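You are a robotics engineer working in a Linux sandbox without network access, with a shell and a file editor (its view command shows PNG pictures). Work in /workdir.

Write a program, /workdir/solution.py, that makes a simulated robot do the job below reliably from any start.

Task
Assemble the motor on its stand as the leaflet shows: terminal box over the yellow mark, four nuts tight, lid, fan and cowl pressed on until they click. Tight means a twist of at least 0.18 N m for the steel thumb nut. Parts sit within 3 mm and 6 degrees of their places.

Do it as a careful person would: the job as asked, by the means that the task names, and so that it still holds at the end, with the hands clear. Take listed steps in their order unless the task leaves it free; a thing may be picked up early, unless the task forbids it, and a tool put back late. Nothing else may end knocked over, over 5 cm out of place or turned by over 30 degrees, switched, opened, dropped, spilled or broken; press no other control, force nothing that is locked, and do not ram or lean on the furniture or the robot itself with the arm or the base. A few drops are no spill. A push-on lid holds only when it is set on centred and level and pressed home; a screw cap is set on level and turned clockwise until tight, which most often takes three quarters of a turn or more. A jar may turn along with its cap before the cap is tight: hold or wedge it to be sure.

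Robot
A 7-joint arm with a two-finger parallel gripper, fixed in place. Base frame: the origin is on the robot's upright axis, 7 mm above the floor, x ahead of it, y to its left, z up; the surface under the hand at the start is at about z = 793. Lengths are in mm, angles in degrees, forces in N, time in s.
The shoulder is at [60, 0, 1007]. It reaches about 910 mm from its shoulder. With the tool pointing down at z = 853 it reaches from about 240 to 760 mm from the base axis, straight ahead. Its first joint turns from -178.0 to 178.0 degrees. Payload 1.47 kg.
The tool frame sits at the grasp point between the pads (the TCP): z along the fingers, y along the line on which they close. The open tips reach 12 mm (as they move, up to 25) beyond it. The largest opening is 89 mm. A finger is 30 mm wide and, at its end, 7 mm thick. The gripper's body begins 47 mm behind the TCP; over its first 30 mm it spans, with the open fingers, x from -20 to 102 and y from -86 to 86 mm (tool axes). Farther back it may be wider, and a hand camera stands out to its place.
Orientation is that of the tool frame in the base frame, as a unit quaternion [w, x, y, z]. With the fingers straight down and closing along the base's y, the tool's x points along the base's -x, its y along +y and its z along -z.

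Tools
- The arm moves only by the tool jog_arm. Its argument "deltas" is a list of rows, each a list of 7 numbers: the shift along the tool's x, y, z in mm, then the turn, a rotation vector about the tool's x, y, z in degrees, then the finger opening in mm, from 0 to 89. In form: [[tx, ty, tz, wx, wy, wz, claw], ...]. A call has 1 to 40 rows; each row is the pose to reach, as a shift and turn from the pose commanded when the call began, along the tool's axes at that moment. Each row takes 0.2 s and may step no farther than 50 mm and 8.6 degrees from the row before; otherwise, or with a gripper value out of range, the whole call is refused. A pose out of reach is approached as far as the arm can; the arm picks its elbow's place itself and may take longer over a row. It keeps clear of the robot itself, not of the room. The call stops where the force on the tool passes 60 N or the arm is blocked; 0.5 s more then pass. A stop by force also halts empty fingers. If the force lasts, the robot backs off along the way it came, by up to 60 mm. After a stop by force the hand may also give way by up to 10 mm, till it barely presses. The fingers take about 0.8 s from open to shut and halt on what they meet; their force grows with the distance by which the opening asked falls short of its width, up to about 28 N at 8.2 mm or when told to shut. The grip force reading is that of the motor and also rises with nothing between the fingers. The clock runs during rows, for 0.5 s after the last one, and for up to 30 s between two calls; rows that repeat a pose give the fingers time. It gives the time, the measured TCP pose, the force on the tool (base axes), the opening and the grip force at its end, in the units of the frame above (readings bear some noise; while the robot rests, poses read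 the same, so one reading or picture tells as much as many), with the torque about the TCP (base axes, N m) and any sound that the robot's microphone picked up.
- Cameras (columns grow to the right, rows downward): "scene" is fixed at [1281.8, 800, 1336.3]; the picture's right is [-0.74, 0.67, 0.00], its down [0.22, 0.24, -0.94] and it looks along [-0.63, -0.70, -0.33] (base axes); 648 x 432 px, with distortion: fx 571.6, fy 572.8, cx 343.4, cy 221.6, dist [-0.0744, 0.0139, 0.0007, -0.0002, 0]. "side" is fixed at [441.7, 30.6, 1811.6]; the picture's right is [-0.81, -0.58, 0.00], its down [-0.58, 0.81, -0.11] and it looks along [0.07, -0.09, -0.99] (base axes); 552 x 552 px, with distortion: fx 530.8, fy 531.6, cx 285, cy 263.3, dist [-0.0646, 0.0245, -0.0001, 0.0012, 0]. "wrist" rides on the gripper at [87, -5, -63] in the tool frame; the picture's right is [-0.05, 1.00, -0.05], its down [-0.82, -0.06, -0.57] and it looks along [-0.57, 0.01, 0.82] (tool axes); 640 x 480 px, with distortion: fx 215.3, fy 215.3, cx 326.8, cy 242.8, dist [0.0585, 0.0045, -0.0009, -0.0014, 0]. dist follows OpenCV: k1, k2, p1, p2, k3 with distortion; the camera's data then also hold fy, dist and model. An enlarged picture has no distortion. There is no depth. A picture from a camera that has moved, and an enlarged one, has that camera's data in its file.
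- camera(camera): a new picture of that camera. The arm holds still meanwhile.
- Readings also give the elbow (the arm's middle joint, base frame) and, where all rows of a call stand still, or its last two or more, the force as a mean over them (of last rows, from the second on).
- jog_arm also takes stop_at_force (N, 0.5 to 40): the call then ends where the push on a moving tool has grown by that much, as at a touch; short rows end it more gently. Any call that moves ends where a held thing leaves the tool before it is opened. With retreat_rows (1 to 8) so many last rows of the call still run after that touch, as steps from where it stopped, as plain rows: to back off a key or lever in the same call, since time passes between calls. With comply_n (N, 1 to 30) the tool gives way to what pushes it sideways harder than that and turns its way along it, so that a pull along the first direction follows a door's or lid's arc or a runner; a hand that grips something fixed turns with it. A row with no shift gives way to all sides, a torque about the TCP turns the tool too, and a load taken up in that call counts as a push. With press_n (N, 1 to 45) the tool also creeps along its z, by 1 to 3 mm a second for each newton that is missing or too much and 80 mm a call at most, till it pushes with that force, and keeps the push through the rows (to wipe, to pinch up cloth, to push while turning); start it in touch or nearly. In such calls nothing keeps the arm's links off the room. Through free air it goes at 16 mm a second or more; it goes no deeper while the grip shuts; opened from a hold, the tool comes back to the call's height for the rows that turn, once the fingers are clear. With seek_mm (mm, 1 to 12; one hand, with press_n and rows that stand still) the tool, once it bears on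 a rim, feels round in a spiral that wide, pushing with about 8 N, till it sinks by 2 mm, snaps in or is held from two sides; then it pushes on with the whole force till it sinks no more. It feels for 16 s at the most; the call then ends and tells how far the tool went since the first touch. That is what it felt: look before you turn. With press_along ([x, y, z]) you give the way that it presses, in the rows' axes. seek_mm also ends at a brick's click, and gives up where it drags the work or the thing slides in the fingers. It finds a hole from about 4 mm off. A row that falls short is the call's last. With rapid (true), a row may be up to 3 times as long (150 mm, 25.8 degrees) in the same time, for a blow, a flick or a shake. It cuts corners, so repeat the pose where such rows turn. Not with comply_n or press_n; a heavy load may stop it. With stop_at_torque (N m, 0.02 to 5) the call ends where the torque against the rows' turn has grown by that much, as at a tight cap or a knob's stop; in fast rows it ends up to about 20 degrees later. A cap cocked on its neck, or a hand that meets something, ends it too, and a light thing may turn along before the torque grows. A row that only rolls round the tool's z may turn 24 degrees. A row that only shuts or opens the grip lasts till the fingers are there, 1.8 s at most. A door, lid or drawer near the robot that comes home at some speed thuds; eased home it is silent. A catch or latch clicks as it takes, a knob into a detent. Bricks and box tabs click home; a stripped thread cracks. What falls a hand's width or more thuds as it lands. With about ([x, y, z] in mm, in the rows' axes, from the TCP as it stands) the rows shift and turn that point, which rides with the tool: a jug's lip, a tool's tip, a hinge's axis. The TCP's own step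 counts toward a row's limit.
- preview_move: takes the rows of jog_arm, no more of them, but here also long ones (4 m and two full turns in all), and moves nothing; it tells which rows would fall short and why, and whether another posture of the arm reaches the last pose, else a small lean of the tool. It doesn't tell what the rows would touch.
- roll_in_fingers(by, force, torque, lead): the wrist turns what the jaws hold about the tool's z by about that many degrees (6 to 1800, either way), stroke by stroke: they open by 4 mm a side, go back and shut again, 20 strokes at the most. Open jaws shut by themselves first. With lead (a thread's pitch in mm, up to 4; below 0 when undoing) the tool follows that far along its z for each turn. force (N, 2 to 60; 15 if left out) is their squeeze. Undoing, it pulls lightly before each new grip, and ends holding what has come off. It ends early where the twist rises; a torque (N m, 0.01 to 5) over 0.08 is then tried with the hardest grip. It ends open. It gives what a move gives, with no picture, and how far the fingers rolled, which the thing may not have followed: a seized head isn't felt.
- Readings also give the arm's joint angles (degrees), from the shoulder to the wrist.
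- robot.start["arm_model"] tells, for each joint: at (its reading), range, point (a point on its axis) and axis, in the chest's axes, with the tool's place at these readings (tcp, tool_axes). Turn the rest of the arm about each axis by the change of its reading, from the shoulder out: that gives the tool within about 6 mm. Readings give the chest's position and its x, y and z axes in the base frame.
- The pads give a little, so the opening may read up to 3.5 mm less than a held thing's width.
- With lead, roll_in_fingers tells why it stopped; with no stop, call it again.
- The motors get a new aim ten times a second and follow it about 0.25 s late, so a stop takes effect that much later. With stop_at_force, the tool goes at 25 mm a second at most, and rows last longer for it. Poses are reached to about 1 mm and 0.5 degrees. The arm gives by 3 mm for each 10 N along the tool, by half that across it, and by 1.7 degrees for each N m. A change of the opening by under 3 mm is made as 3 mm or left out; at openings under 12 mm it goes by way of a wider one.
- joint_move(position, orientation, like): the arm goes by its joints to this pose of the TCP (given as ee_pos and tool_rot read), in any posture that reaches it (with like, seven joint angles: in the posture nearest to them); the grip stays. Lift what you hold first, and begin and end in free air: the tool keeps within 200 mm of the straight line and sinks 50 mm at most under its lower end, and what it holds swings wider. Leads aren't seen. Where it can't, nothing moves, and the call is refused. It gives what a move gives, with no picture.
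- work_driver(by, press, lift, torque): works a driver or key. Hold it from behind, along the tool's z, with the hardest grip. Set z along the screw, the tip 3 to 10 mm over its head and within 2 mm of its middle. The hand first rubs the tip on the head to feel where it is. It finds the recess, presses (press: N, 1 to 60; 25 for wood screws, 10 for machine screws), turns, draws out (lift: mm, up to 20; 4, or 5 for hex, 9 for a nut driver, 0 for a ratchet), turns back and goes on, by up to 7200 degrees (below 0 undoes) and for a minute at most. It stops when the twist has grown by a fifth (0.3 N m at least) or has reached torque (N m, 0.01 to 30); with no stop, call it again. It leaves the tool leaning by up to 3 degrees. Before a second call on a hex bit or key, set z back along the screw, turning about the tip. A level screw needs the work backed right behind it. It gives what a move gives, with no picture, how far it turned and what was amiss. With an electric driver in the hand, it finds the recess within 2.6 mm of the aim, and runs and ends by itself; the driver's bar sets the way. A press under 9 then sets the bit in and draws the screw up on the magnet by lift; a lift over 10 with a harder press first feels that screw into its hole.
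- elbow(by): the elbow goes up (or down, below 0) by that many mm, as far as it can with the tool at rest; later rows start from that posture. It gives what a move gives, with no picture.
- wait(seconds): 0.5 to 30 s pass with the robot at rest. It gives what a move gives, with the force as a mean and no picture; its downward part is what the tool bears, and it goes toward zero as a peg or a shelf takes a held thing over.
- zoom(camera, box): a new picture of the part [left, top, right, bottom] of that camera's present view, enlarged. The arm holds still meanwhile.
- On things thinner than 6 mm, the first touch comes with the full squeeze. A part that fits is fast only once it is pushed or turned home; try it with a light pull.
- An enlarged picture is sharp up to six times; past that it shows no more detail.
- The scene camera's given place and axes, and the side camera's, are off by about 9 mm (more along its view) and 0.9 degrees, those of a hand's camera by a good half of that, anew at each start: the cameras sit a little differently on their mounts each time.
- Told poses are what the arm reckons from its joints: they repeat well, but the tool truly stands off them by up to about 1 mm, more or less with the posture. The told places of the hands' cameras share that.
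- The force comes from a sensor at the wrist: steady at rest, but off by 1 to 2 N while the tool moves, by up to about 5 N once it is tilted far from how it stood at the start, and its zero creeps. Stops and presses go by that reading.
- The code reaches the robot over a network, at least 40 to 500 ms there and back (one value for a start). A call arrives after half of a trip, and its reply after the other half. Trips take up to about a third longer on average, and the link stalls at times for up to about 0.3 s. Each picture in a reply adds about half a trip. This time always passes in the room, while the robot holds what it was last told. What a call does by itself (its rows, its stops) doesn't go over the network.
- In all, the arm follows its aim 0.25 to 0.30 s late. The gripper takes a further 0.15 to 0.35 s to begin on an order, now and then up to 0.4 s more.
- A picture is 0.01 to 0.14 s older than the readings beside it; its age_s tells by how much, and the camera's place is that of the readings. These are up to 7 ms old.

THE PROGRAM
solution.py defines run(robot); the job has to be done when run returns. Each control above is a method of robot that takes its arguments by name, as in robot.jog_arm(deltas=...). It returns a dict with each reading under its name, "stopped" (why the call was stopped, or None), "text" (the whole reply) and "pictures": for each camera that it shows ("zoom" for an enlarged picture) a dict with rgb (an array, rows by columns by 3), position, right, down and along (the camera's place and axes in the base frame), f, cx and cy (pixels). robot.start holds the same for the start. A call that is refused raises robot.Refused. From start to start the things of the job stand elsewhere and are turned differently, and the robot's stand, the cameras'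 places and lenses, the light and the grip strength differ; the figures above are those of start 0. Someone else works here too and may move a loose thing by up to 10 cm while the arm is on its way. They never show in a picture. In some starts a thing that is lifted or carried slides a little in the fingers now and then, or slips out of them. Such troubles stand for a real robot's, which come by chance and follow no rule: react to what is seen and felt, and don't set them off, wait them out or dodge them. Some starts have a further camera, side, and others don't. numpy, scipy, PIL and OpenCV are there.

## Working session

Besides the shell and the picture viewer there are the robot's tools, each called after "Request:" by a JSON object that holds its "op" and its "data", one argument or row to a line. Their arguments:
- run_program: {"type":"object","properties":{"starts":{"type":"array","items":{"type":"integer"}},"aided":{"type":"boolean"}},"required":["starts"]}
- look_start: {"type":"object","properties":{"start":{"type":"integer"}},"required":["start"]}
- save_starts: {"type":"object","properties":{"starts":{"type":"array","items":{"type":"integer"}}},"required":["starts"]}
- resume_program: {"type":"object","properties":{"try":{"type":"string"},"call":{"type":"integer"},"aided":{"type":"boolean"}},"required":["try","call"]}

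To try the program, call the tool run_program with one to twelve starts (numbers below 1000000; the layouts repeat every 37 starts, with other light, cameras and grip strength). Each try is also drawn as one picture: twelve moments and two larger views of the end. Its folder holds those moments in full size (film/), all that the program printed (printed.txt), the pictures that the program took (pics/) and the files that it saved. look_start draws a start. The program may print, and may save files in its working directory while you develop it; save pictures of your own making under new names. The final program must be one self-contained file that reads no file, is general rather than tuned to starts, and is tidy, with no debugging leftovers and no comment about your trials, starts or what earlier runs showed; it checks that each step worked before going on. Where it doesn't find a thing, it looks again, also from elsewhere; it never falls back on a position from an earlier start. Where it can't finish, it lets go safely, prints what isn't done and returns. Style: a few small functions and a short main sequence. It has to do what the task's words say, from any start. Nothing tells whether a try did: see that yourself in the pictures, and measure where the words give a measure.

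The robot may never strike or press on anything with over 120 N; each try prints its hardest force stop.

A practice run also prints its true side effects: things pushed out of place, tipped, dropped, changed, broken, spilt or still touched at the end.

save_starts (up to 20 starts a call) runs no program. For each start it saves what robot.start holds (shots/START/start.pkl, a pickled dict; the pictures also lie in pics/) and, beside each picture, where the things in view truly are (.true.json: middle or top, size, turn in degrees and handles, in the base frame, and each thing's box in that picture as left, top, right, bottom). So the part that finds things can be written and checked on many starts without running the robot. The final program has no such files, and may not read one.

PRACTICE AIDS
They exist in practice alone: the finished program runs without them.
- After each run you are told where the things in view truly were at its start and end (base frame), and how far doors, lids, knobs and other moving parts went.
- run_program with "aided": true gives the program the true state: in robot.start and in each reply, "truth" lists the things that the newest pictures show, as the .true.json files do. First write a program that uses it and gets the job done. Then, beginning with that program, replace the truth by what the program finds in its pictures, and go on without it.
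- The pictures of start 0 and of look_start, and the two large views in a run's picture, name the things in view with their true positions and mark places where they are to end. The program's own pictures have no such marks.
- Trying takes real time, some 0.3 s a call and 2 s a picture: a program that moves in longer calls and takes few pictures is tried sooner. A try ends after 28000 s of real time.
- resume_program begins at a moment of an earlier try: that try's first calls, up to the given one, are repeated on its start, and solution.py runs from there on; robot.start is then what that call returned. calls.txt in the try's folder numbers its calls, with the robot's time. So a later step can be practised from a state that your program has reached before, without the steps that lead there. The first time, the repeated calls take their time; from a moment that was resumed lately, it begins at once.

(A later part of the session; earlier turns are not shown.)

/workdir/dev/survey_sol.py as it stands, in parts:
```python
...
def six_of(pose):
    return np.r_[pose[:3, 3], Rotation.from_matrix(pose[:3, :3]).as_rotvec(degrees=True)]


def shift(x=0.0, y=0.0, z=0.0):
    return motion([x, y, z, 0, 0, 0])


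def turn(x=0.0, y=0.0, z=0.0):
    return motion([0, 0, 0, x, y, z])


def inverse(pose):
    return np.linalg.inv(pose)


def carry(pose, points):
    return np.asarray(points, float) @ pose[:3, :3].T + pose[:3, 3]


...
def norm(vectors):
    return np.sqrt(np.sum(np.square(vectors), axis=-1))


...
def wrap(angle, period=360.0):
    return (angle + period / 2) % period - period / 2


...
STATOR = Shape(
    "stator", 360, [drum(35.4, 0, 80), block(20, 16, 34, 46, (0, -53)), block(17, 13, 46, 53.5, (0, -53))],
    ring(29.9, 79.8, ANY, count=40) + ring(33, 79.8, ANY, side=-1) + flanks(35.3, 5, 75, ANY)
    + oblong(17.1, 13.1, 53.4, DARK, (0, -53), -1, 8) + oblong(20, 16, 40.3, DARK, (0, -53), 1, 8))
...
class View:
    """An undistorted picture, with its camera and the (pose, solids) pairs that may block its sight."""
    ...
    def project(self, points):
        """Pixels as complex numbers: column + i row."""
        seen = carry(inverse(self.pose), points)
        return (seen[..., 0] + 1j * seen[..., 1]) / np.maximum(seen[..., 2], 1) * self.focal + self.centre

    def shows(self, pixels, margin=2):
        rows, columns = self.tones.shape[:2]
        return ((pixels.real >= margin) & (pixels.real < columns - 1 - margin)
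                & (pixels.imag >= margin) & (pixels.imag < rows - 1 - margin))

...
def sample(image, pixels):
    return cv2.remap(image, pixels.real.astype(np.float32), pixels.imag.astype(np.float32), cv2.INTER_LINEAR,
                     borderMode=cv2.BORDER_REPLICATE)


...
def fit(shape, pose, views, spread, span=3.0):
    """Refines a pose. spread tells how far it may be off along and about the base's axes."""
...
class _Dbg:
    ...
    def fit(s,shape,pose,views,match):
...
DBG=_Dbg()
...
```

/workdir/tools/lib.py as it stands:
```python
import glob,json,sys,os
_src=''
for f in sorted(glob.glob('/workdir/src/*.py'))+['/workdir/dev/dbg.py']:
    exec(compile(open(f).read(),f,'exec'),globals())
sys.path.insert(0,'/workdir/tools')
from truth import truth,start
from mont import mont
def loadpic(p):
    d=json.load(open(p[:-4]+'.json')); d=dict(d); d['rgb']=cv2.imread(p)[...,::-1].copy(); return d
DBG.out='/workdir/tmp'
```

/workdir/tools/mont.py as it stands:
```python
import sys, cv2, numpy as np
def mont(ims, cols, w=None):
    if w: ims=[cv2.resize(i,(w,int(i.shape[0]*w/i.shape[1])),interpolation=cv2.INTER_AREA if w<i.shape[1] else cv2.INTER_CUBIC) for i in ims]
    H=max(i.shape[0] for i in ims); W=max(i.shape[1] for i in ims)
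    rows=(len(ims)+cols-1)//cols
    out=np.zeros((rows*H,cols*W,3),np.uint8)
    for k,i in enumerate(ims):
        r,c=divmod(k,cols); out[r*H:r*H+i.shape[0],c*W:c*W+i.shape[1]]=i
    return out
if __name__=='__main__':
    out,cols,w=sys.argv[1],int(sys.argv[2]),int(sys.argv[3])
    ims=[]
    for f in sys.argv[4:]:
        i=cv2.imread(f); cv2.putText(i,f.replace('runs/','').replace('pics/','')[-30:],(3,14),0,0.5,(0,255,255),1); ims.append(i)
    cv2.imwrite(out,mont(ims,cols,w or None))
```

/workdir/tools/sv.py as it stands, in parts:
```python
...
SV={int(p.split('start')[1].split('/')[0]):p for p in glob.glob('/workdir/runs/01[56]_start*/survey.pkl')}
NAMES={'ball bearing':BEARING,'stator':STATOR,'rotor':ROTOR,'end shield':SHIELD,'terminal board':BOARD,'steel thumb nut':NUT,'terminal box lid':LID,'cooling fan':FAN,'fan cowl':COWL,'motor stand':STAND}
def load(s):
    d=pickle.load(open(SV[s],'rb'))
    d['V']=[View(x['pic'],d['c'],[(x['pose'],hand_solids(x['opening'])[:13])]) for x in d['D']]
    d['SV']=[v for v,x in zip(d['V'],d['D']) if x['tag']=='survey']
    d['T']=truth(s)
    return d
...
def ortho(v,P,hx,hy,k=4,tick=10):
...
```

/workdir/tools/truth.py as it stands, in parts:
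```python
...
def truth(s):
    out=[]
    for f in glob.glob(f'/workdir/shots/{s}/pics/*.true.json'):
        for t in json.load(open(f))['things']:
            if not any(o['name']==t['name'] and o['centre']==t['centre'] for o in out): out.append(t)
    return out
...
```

View /workdir/tmp/a.jpg

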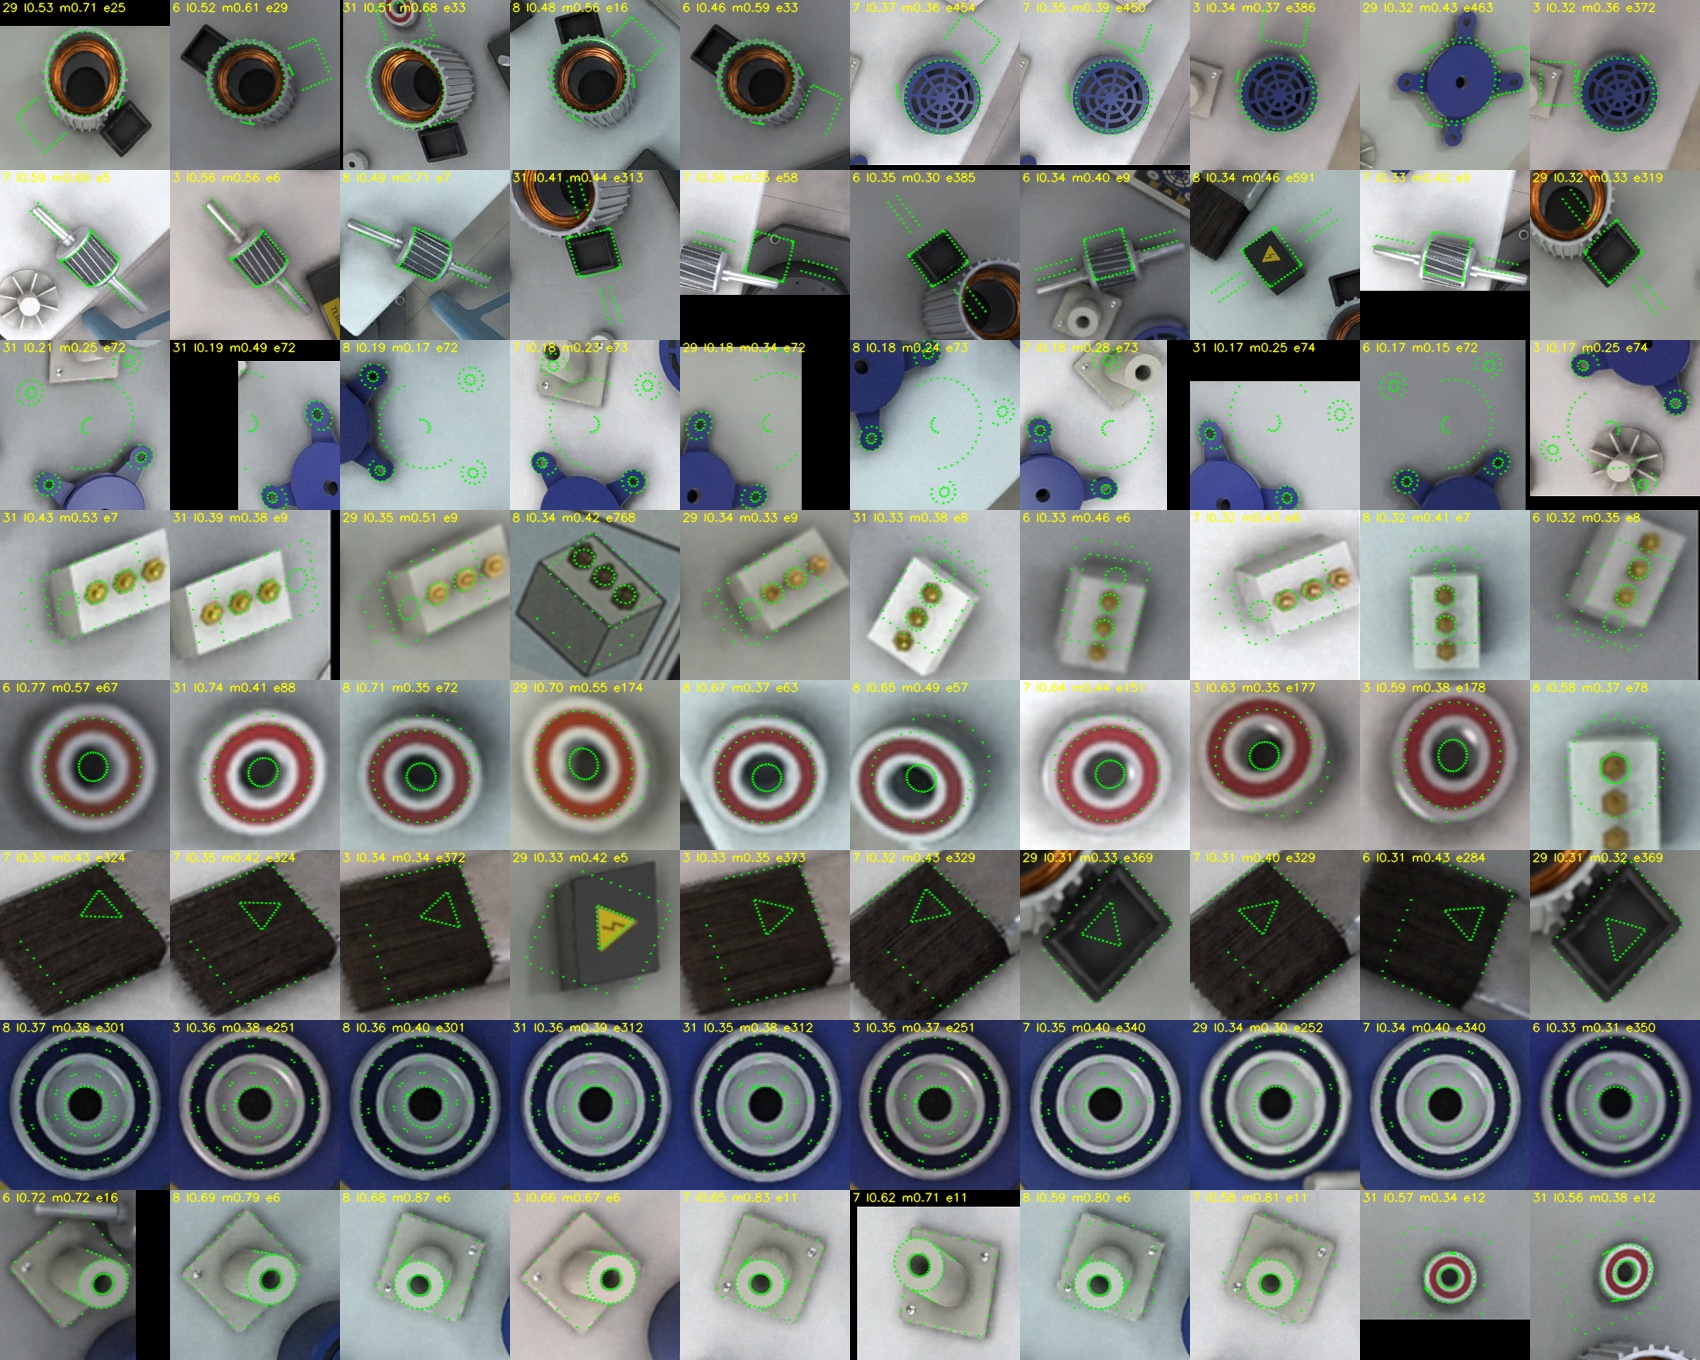

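```bash
cd /workdir && python3 - <<'E'
exec(open('/workdir/tools/sv.py').read())
ims=[]
print(sorted((s,[t['tilt'] for t in truth(s) if t['name']=='rotor']) for s in range(37)))
for s in range(37):
    T=truth(s); b=[t for t in T if t['name'] not in NAMES and t['name']!='leaflet']; l=[t for t in T if t['name']=='leaflet']; st=[t for t in T if t['name']=='motor stand']
    if b and l: 
        L=shift(*l[0]['centre'])@turn(z=l[0]['yaw']); print(s,[(x['name'],carry(inverse(L),x['centre']).round(),wrap(x['yaw']-l[0]['yaw'])) for x in b],carry(inverse(L),st[0]['centre']).round(), min(norm(np.array(t['centre'][:2])-b[0]['centre'][:2]) for t in T if t['name'] in NAMES).round())
for s in SV:
    d=load(s); t=[t for t in d['T'] if 'brush' in t['name']]
    if not t: continue
    t=t[0]
    P=shift(*t['centre'][:2],d['S'][2,3]+13)@turn(z=t['yaw'])
    v=min(d['SV'],key=lambda v:abs(v.project(P[:3,3])-(320+240j)))
    ims.append(ortho(v,P,125,35))
cv2.imwrite('/workdir/tmp/a.jpg',mont(ims[:3],1))
E
```

```text
[(0, [90]), (1, [90]), (2, [90]), (3, [90]), (4, [90]), (5, [90]), (6, [90]), (7, [90]), (8, [90]), (9, [90]), (10, [90]), (11, [90]), (12, [90]), (13, [90]), (14, [90]), (15, [90]), (16, [90]), (17, [90]), (18, [90]), (19, [90]), (20, [90]), (21, [90]), (22, [90]), (23, [90]), (24, [90]), (25, [90]), (26, [90]), (27, [90]), (28, [90]), (29, [55]), (30, [90]), (31, [16]), (32, [90]), (33, [90]), (34, [90]), (35, [90]), (36, [90])]Traceback (most recent call last):
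  File "<stdin>", line 15, in <module>
  File "/workdir/tools/mont.py", line 4, in mont
    H=max(i.shape[0] for i in ims); W=max(i.shape[1] for i in ims)
ValueError: max() iterable argument is empty
```

```bash
cd /workdir && python3 - <<'E'
exec(open('/workdir/tools/sv.py').read())
# whole-table orthomosaics in the stand's frame
ims=[]
for s in sorted(SV)[:12]:
    d=load(s); l=[t for t in d['T'] if t['name']=='leaflet'][0]; P=shift(*d['S'][:3,3])@turn(z=l['yaw']); k=0.5; hx,hy=560,400
    X,Y=np.meshgrid(np.arange(-hx*k,hx*k)/k,-np.arange(-hy*k,hy*k)/k); W=carry(P,np.stack([X,Y,0*X+10],-1))
    best=np.full(X.shape,1e9); out=np.zeros(X.shape+(3,),np.uint8)
    for v in d['SV']:
        u=v.project(W); c=np.where(v.shows(u),np.maximum(abs(u.real-320)/320,abs(u.imag-240)/240),1e9); m=c<best
        out[m]=sample(cv2.GaussianBlur(v.picture['rgb'][...,::-1].copy(),(0,0),1),u)[m]; best[m]=c[m]
    cv2.putText(out,str(s),(5,20),0,0.7,(0,255,255),2); ims.append(out)
cv2.imwrite('/workdir/tmp/a.jpg',mont(ims,3))
E
```

```text
Traceback (most recent call last):
  File "<stdin>", line 5, in <module>
IndexError: list index out of range
```

View /workdir/tmp/a.jpg

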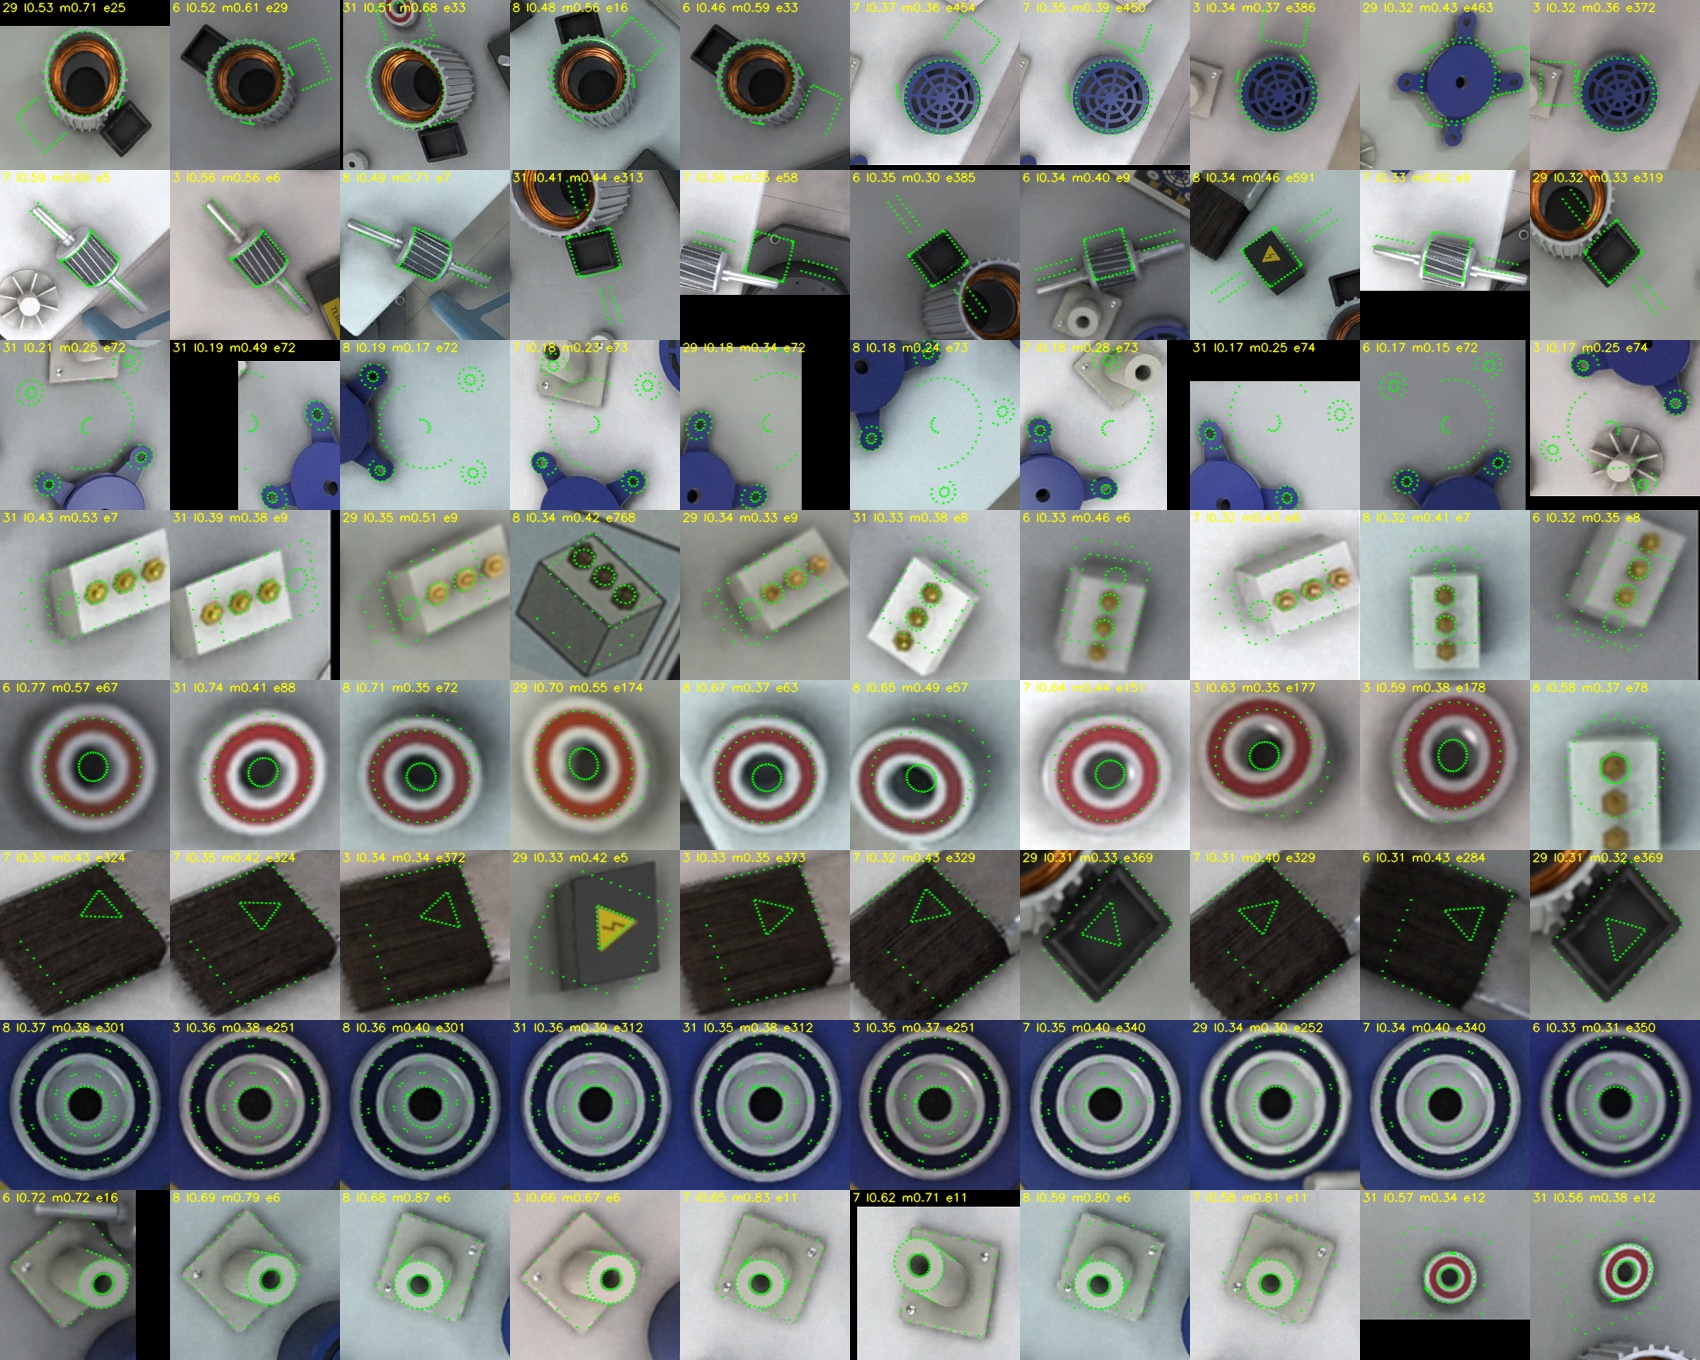

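```bash
cd /workdir && rm -f tmp/a.jpg; python3 - <<'E'
exec(open('/workdir/tools/sv.py').read())
ims=[]
for s in sorted(SV)[:12]:
    d=load(s); print(s,{t['name'] for t in d['T']+d['truth']+d['last']}-set(NAMES),end=' ')
    l=[t for t in d['T']+d['truth']+d['last'] if t['name']=='leaflet']; P=shift(*d['S'][:3,3])@turn(z=l[0]['yaw']) if l else d['S']; k=0.5; hx,hy=560,400
    X,Y=np.meshgrid(np.arange(-hx*k,hx*k)/k,-np.arange(-hy*k,hy*k)/k); W=carry(P,np.stack([X,Y,0*X+10],-1))
    best=np.full(X.shape,1e9); out=np.zeros(X.shape+(3,),np.uint8)
    for v in d['SV']:
        u=v.project(W); c=np.where(v.shows(u),np.maximum(abs(u.real-320)/320,abs(u.imag-240)/240),1e9); m=c<best
        out[m]=sample(cv2.GaussianBlur(v.picture['rgb'][...,::-1].copy(),(0,0),1),u)[m]; best[m]=c[m]
    cv2.putText(out,str(s),(5,20),0,0.7,(0,255,255),2); ims.append(out)
cv2.imwrite('/workdir/tmp/a.jpg',mont(ims,3))
E
```

```text
3 {'leaflet'} 6 {'leaflet'} 7 {'leaflet'} 8 {'leaflet'} 14 {'leaflet'} 16 {'leaflet'} 17 set() 21 {'leaflet'} 22 set() 25 {'leaflet'} 27 {'leaflet'} 29 {'leaflet'} 
```

View /workdir/tmp/a.jpg

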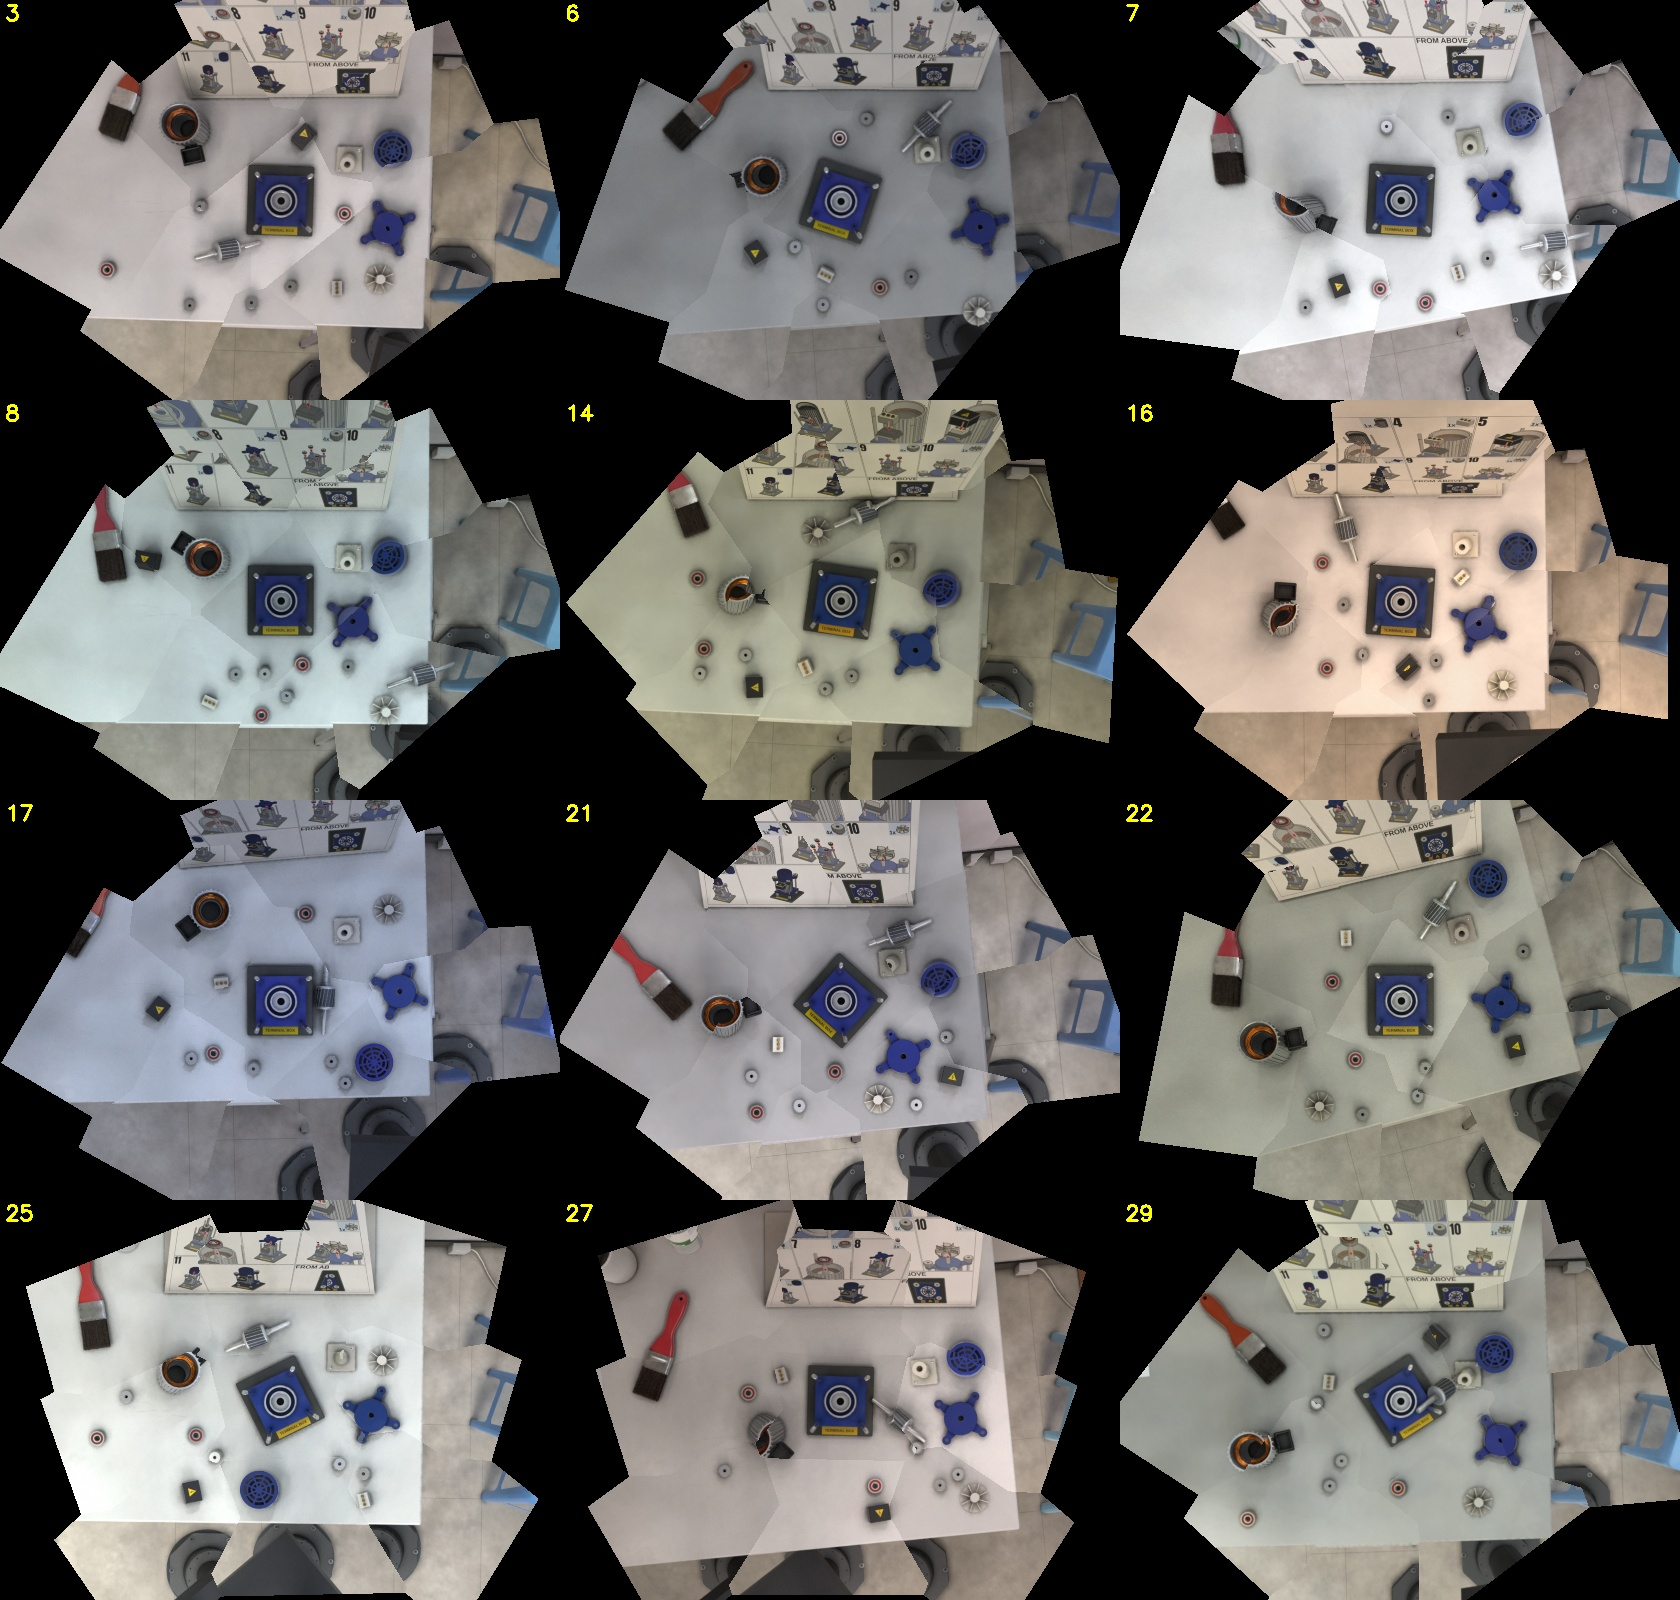

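```bash
cd /workdir && grep -h "fit0" runs/009*/printed.txt | cut -c1-100 | sed -n 5,40p; ls runs/009*/fit | tr '\n' ' '
```

```text
[24] fit005 ball bearing [297.06 489.93 858.9 ] yaw -112.1 tilt 0.2 match 0.98
[29] fit006 ball bearing [294.92 490.7  845.78] yaw -92.4 tilt 0.3 match 0.98
[32] fit007 stator [-16.35 549.85 795.  ] yaw 0.5 tilt 0.0 match 0.72
[36] fit008 stator [-16.26 550.15 795.  ] yaw 0.5 tilt 0.0 match 0.85
[40] fit009 stator [296.34 489.74 853.62] yaw -92.4 tilt 0.3 match 0.73
[40] fit010 stator [295.92 490.03 853.4 ] yaw -92.5 tilt 0.1 match 0.71
[45] fit011 stator [296.33 490.62 842.7 ] yaw -92.3 tilt 0.3 match 0.72
[48] fit012 stator [296.33 490.79 842.84] yaw -93.7 tilt 0.1 match 0.69
[49] fit013 stator [295.84 490.7  842.  ] yaw -93.8 tilt 0.0 match 0.57
[52] fit014 terminal board [ 86.01 378.5  795.  ] yaw 107.5 tilt 0.0 match 0.85
[56] fit015 terminal board [ 85.73 378.05 795.  ] yaw 106.1 tilt 0.0 match 0.80
[61] fit016 terminal board [245.44 494.18 900.88] yaw -93.4 tilt 1.1 match 0.80
[61] fit017 terminal board [243.52 494.2  902.29] yaw -94.2 tilt 0.2 match 0.81
[66] fit018 terminal board [242.65 494.11 889.47] yaw -92.7 tilt 0.1 match 0.88
[69] fit019 terminal box lid [425.73 353.74 795.  ] yaw -157.4 tilt 0.0 match 0.99
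[73] fit020 terminal box lid [425.53 353.9  795.  ] yaw -157.3 tilt 0.0 match 0.91
[77] fit021 terminal box lid [243.6  494.6  916.29] yaw -92.9 tilt 1.0 match 0.81
[77] fit022 terminal box lid [243.23 494.3  916.5 ] yaw -93.5 tilt 0.3 match 0.77
[88] fit023 terminal box lid [244.1  496.45 889.12] yaw -93.6 tilt 3.3 match 0.71
[88] fit024 terminal box lid [242.5  496.06 889.22] yaw -93.5 tilt 0.6 match 0.65
[92] fit025 terminal box lid [244.13 495.17 890.6 ] yaw -94.0 tilt 1.5 match 0.76
[93] fit026 stator [296.01 491.09 842.94] yaw -93.8 tilt 0.2 match 0.64
001_0_c11.jpg 001_1_c11.jpg 002_0_c16.jpg 003_0_c20.jpg 004_0_c24.jpg 005_0_c24.jpg 006_0_c29.jpg 007_0_c32.jpg 008_0_c36.jpg 009_0_c40.jpg 010_0_c40.jpg 011_0_c45.jpg 012_0_c48.jpg 013_0_c49.jpg 014_0_c52.jpg 015_0_c56.jpg 016_0_c61.jpg 017_0_c61.jpg 018_0_c66.jpg 019_0_c69.jpg 020_0_c73.jpg 021_0_c77.jpg 022_0_c77.jpg 023_0_c88.jpg 024_0_c88.jpg 025_0_c92.jpg 026_0_c93.jpg 
```

```bash
cd /workdir && D=$(ls -d runs/009*)/fit; python3 tools/mont.py tmp/a.jpg 3 560 $D/007* $D/008* $D/010* $D/012* $D/013* $D/017* $D/018* $D/022* $D/005*
```

```text
(no output)
```

View /workdir/tmp/a.jpg

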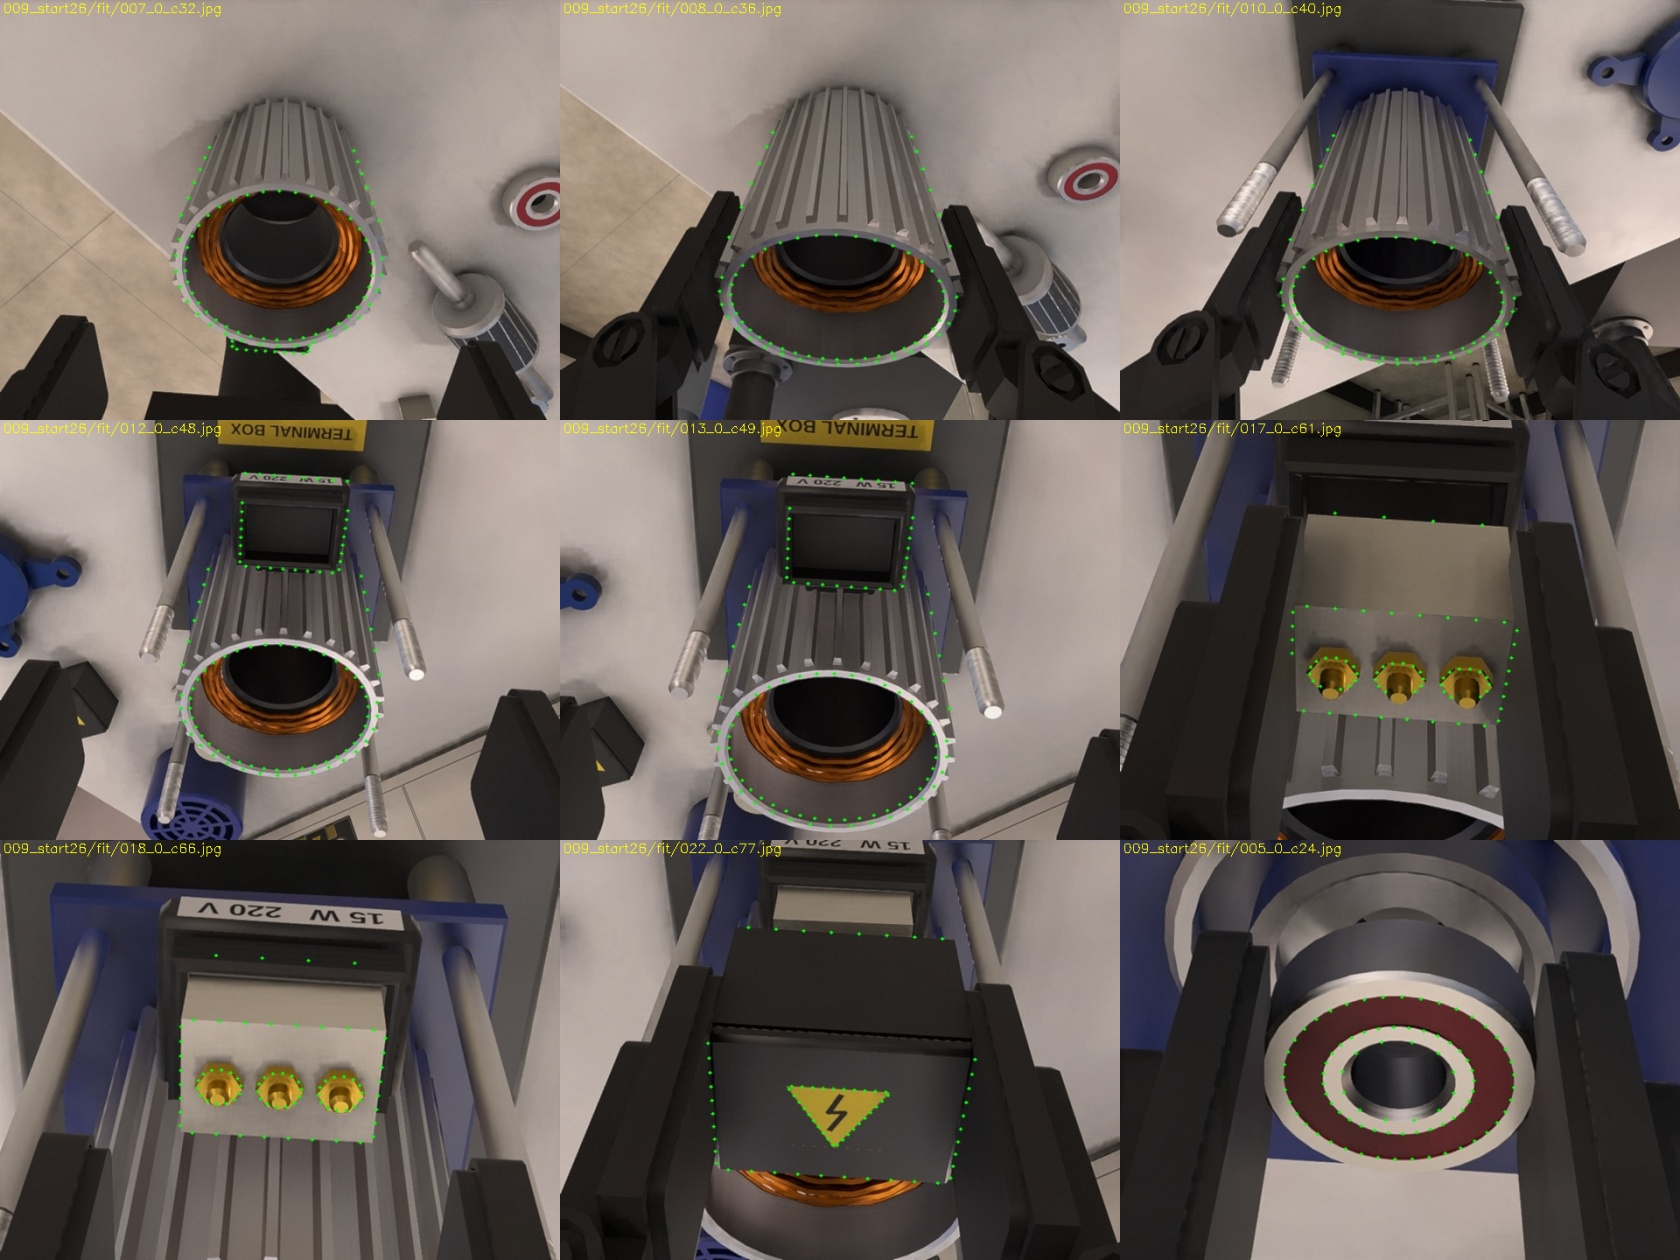

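```bash
cd /workdir && ls runs/009*/pics | tr '\n' ' '; grep -n "check" runs/009*/printed.txt | cut -c1-220; python3 - <<'E'
exec(open('/workdir/tools/sv.py').read())
print(glob.glob('/workdir/tmp/st_*.pkl'))
st=pickle.load(open(sorted(glob.glob('/workdir/tmp/st_*.pkl'),key=os.path.getmtime)[-1],'rb')); print(six_of(st['S']),six_of(st['c']))
E
```

```text
000_scene.json 000_scene.png 000_side.json 000_side.png 000_wrist.json 000_wrist.png 001_wrist.json 001_wrist.png 004_zoom.json 004_zoom.png 006_zoom.json 006_zoom.png 009_zoom.json 009_zoom.png 011_zoom.json 011_zoom.png 014_zoom.json 014_zoom.png 020_wrist.json 020_wrist.png 021_zoom.json 021_zoom.png 025_zoom.json 025_zoom.png 031_zoom.json 031_zoom.png 037_zoom.json 037_zoom.png 040_wrist.json 040_wrist.png 041_zoom.json 041_zoom.png 045_zoom.json 045_zoom.png 051_zoom.json 051_zoom.png 057_zoom.json 057_zoom.png 061_zoom.json 061_zoom.png 062_zoom.json 062_zoom.png 065_wrist.json 065_wrist.png 066_zoom.json 066_zoom.png 070_zoom.json 070_zoom.png 077_zoom.json 077_zoom.png 083_zoom.json 083_zoom.png 086_wrist.json 086_wrist.png 087_zoom.json 087_zoom.png 091_zoom.json 091_zoom.png 096_zoom.json 096_zoom.png 109_zoom.json 109_zoom.png 114_zoom.json 114_zoom.png 115_zoom.json 115_zoom.png 16: check [-0.17 -0.69 -0.22  0.27 -0.11 -0.  ] [([295.0, 491.0, 850.0], -108.0, 0, array([51., 60.]))]
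29: check [-0.14  0.71  0.7   0.   -0.26  0.14] [([279.0, 492.0, 883.0], -92.0, 0, array([ 48., 128.]))]
31: check [-0.32  0.7   0.84  0.04  0.08 -1.31] [([279.0, 492.0, 883.0], -92.0, 0, array([ 48., 128.]))]
45: check [ 0.13 -0.3   1.47  0.07 -0.05  1.11] [([242.0, 494.0, 900.0], -93.0, 0, array([ 94., 115.]))]
71: check [-1.03  1.1   2.6   0.89  1.21 -0.24] [([243.0, 495.0, 903.0], -94.0, 0, array([ 95., 121.]))]
73: check [-0.4   0.13  0.94 -0.14  0.07 -0.04] [([279.0, 493.0, 883.0], -94.0, 0, array([ 48., 128.]))]
['/workdir/tmp/st_r.pkl', '/workdir/tmp/st_m.pkl', '/workdir/tmp/st_a.pkl', '/workdir/tmp/st_o.pkl', '/workdir/tmp/st_n.pkl', '/workdir/tmp/st_d.pkl', '/workdir/tmp/st_c.pkl', '/workdir/tmp/st_j.pkl', '/workdir/tmp/st_i.pkl', '/workdir/tmp/st_f.pkl', '/workdir/tmp/st_s.pkl', '/workdir/tmp/st_l.pkl', '/workdir/tmp/st_b.pkl', '/workdir/tmp/st_h.pkl', '/workdir/tmp/st_e.pkl', '/workdir/tmp/st_p.pkl', '/workdir/tmp/st_q.pkl', '/workdir/tmp/st_g.pkl', '/workdir/tmp/st_k.pkl']
[295.61 490.5  795.    -0.    -0.   -92.41] [ 0.74 -4.04 -0.58 -0.44 -0.1  -0.25]
```

```bash
cd /workdir && rm tmp/a.jpg; python3 - <<'E'
exec(open('/workdir/tools/sv.py').read())
DBG.quiet=1
st=pickle.load(open('/workdir/tmp/st_s.pkl','rb')); S=st['S']; D=glob.glob('/workdir/runs/009*')[0]+'/pics/'
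V={k:View(loadpic(D+'%03d_zoom.png'%k),st['c'],[]) for k in (61,62,83,41)}
P=S@shift(z=48); P,m=fit(STATOR,P,[V[61]],[2,2,1,0,0,0]); print(six_of(inverse(S)@P))
ims=[ortho(V[61],P@shift(z=76),40,40,7,5),ortho(V[61],P@shift(0,-53,53.4),28,28,10,2),ortho(V[83],P@shift(0,-69.2,40)@turn(x=90),28,28,10,2)]
d=load(3); t=[t for t in d['T'] if t['name']=='stator'][0]
for s in (3,8,25):
    d=load(s); t=[t for t in d['T'] if t['name']=='stator'][0]; P=shift(*t['centre'][:2],d['S'][2,3])@turn(z=t['yaw'])@shift(y=16.8)
    v=min(d['SV'],key=lambda v:abs(v.project(P[:3,3])-(320+240j))); P,m=fit(STATOR,P,[v],[3,3,0,0,0,0]); ims.append(ortho(v,P@shift(0,-20,60),56,56,5,4))
cv2.imwrite('/workdir/tmp/a.jpg',mont(ims,3))
E
```

```text
[-0.19  0.66 47.85  0.    0.    0.  ]
```

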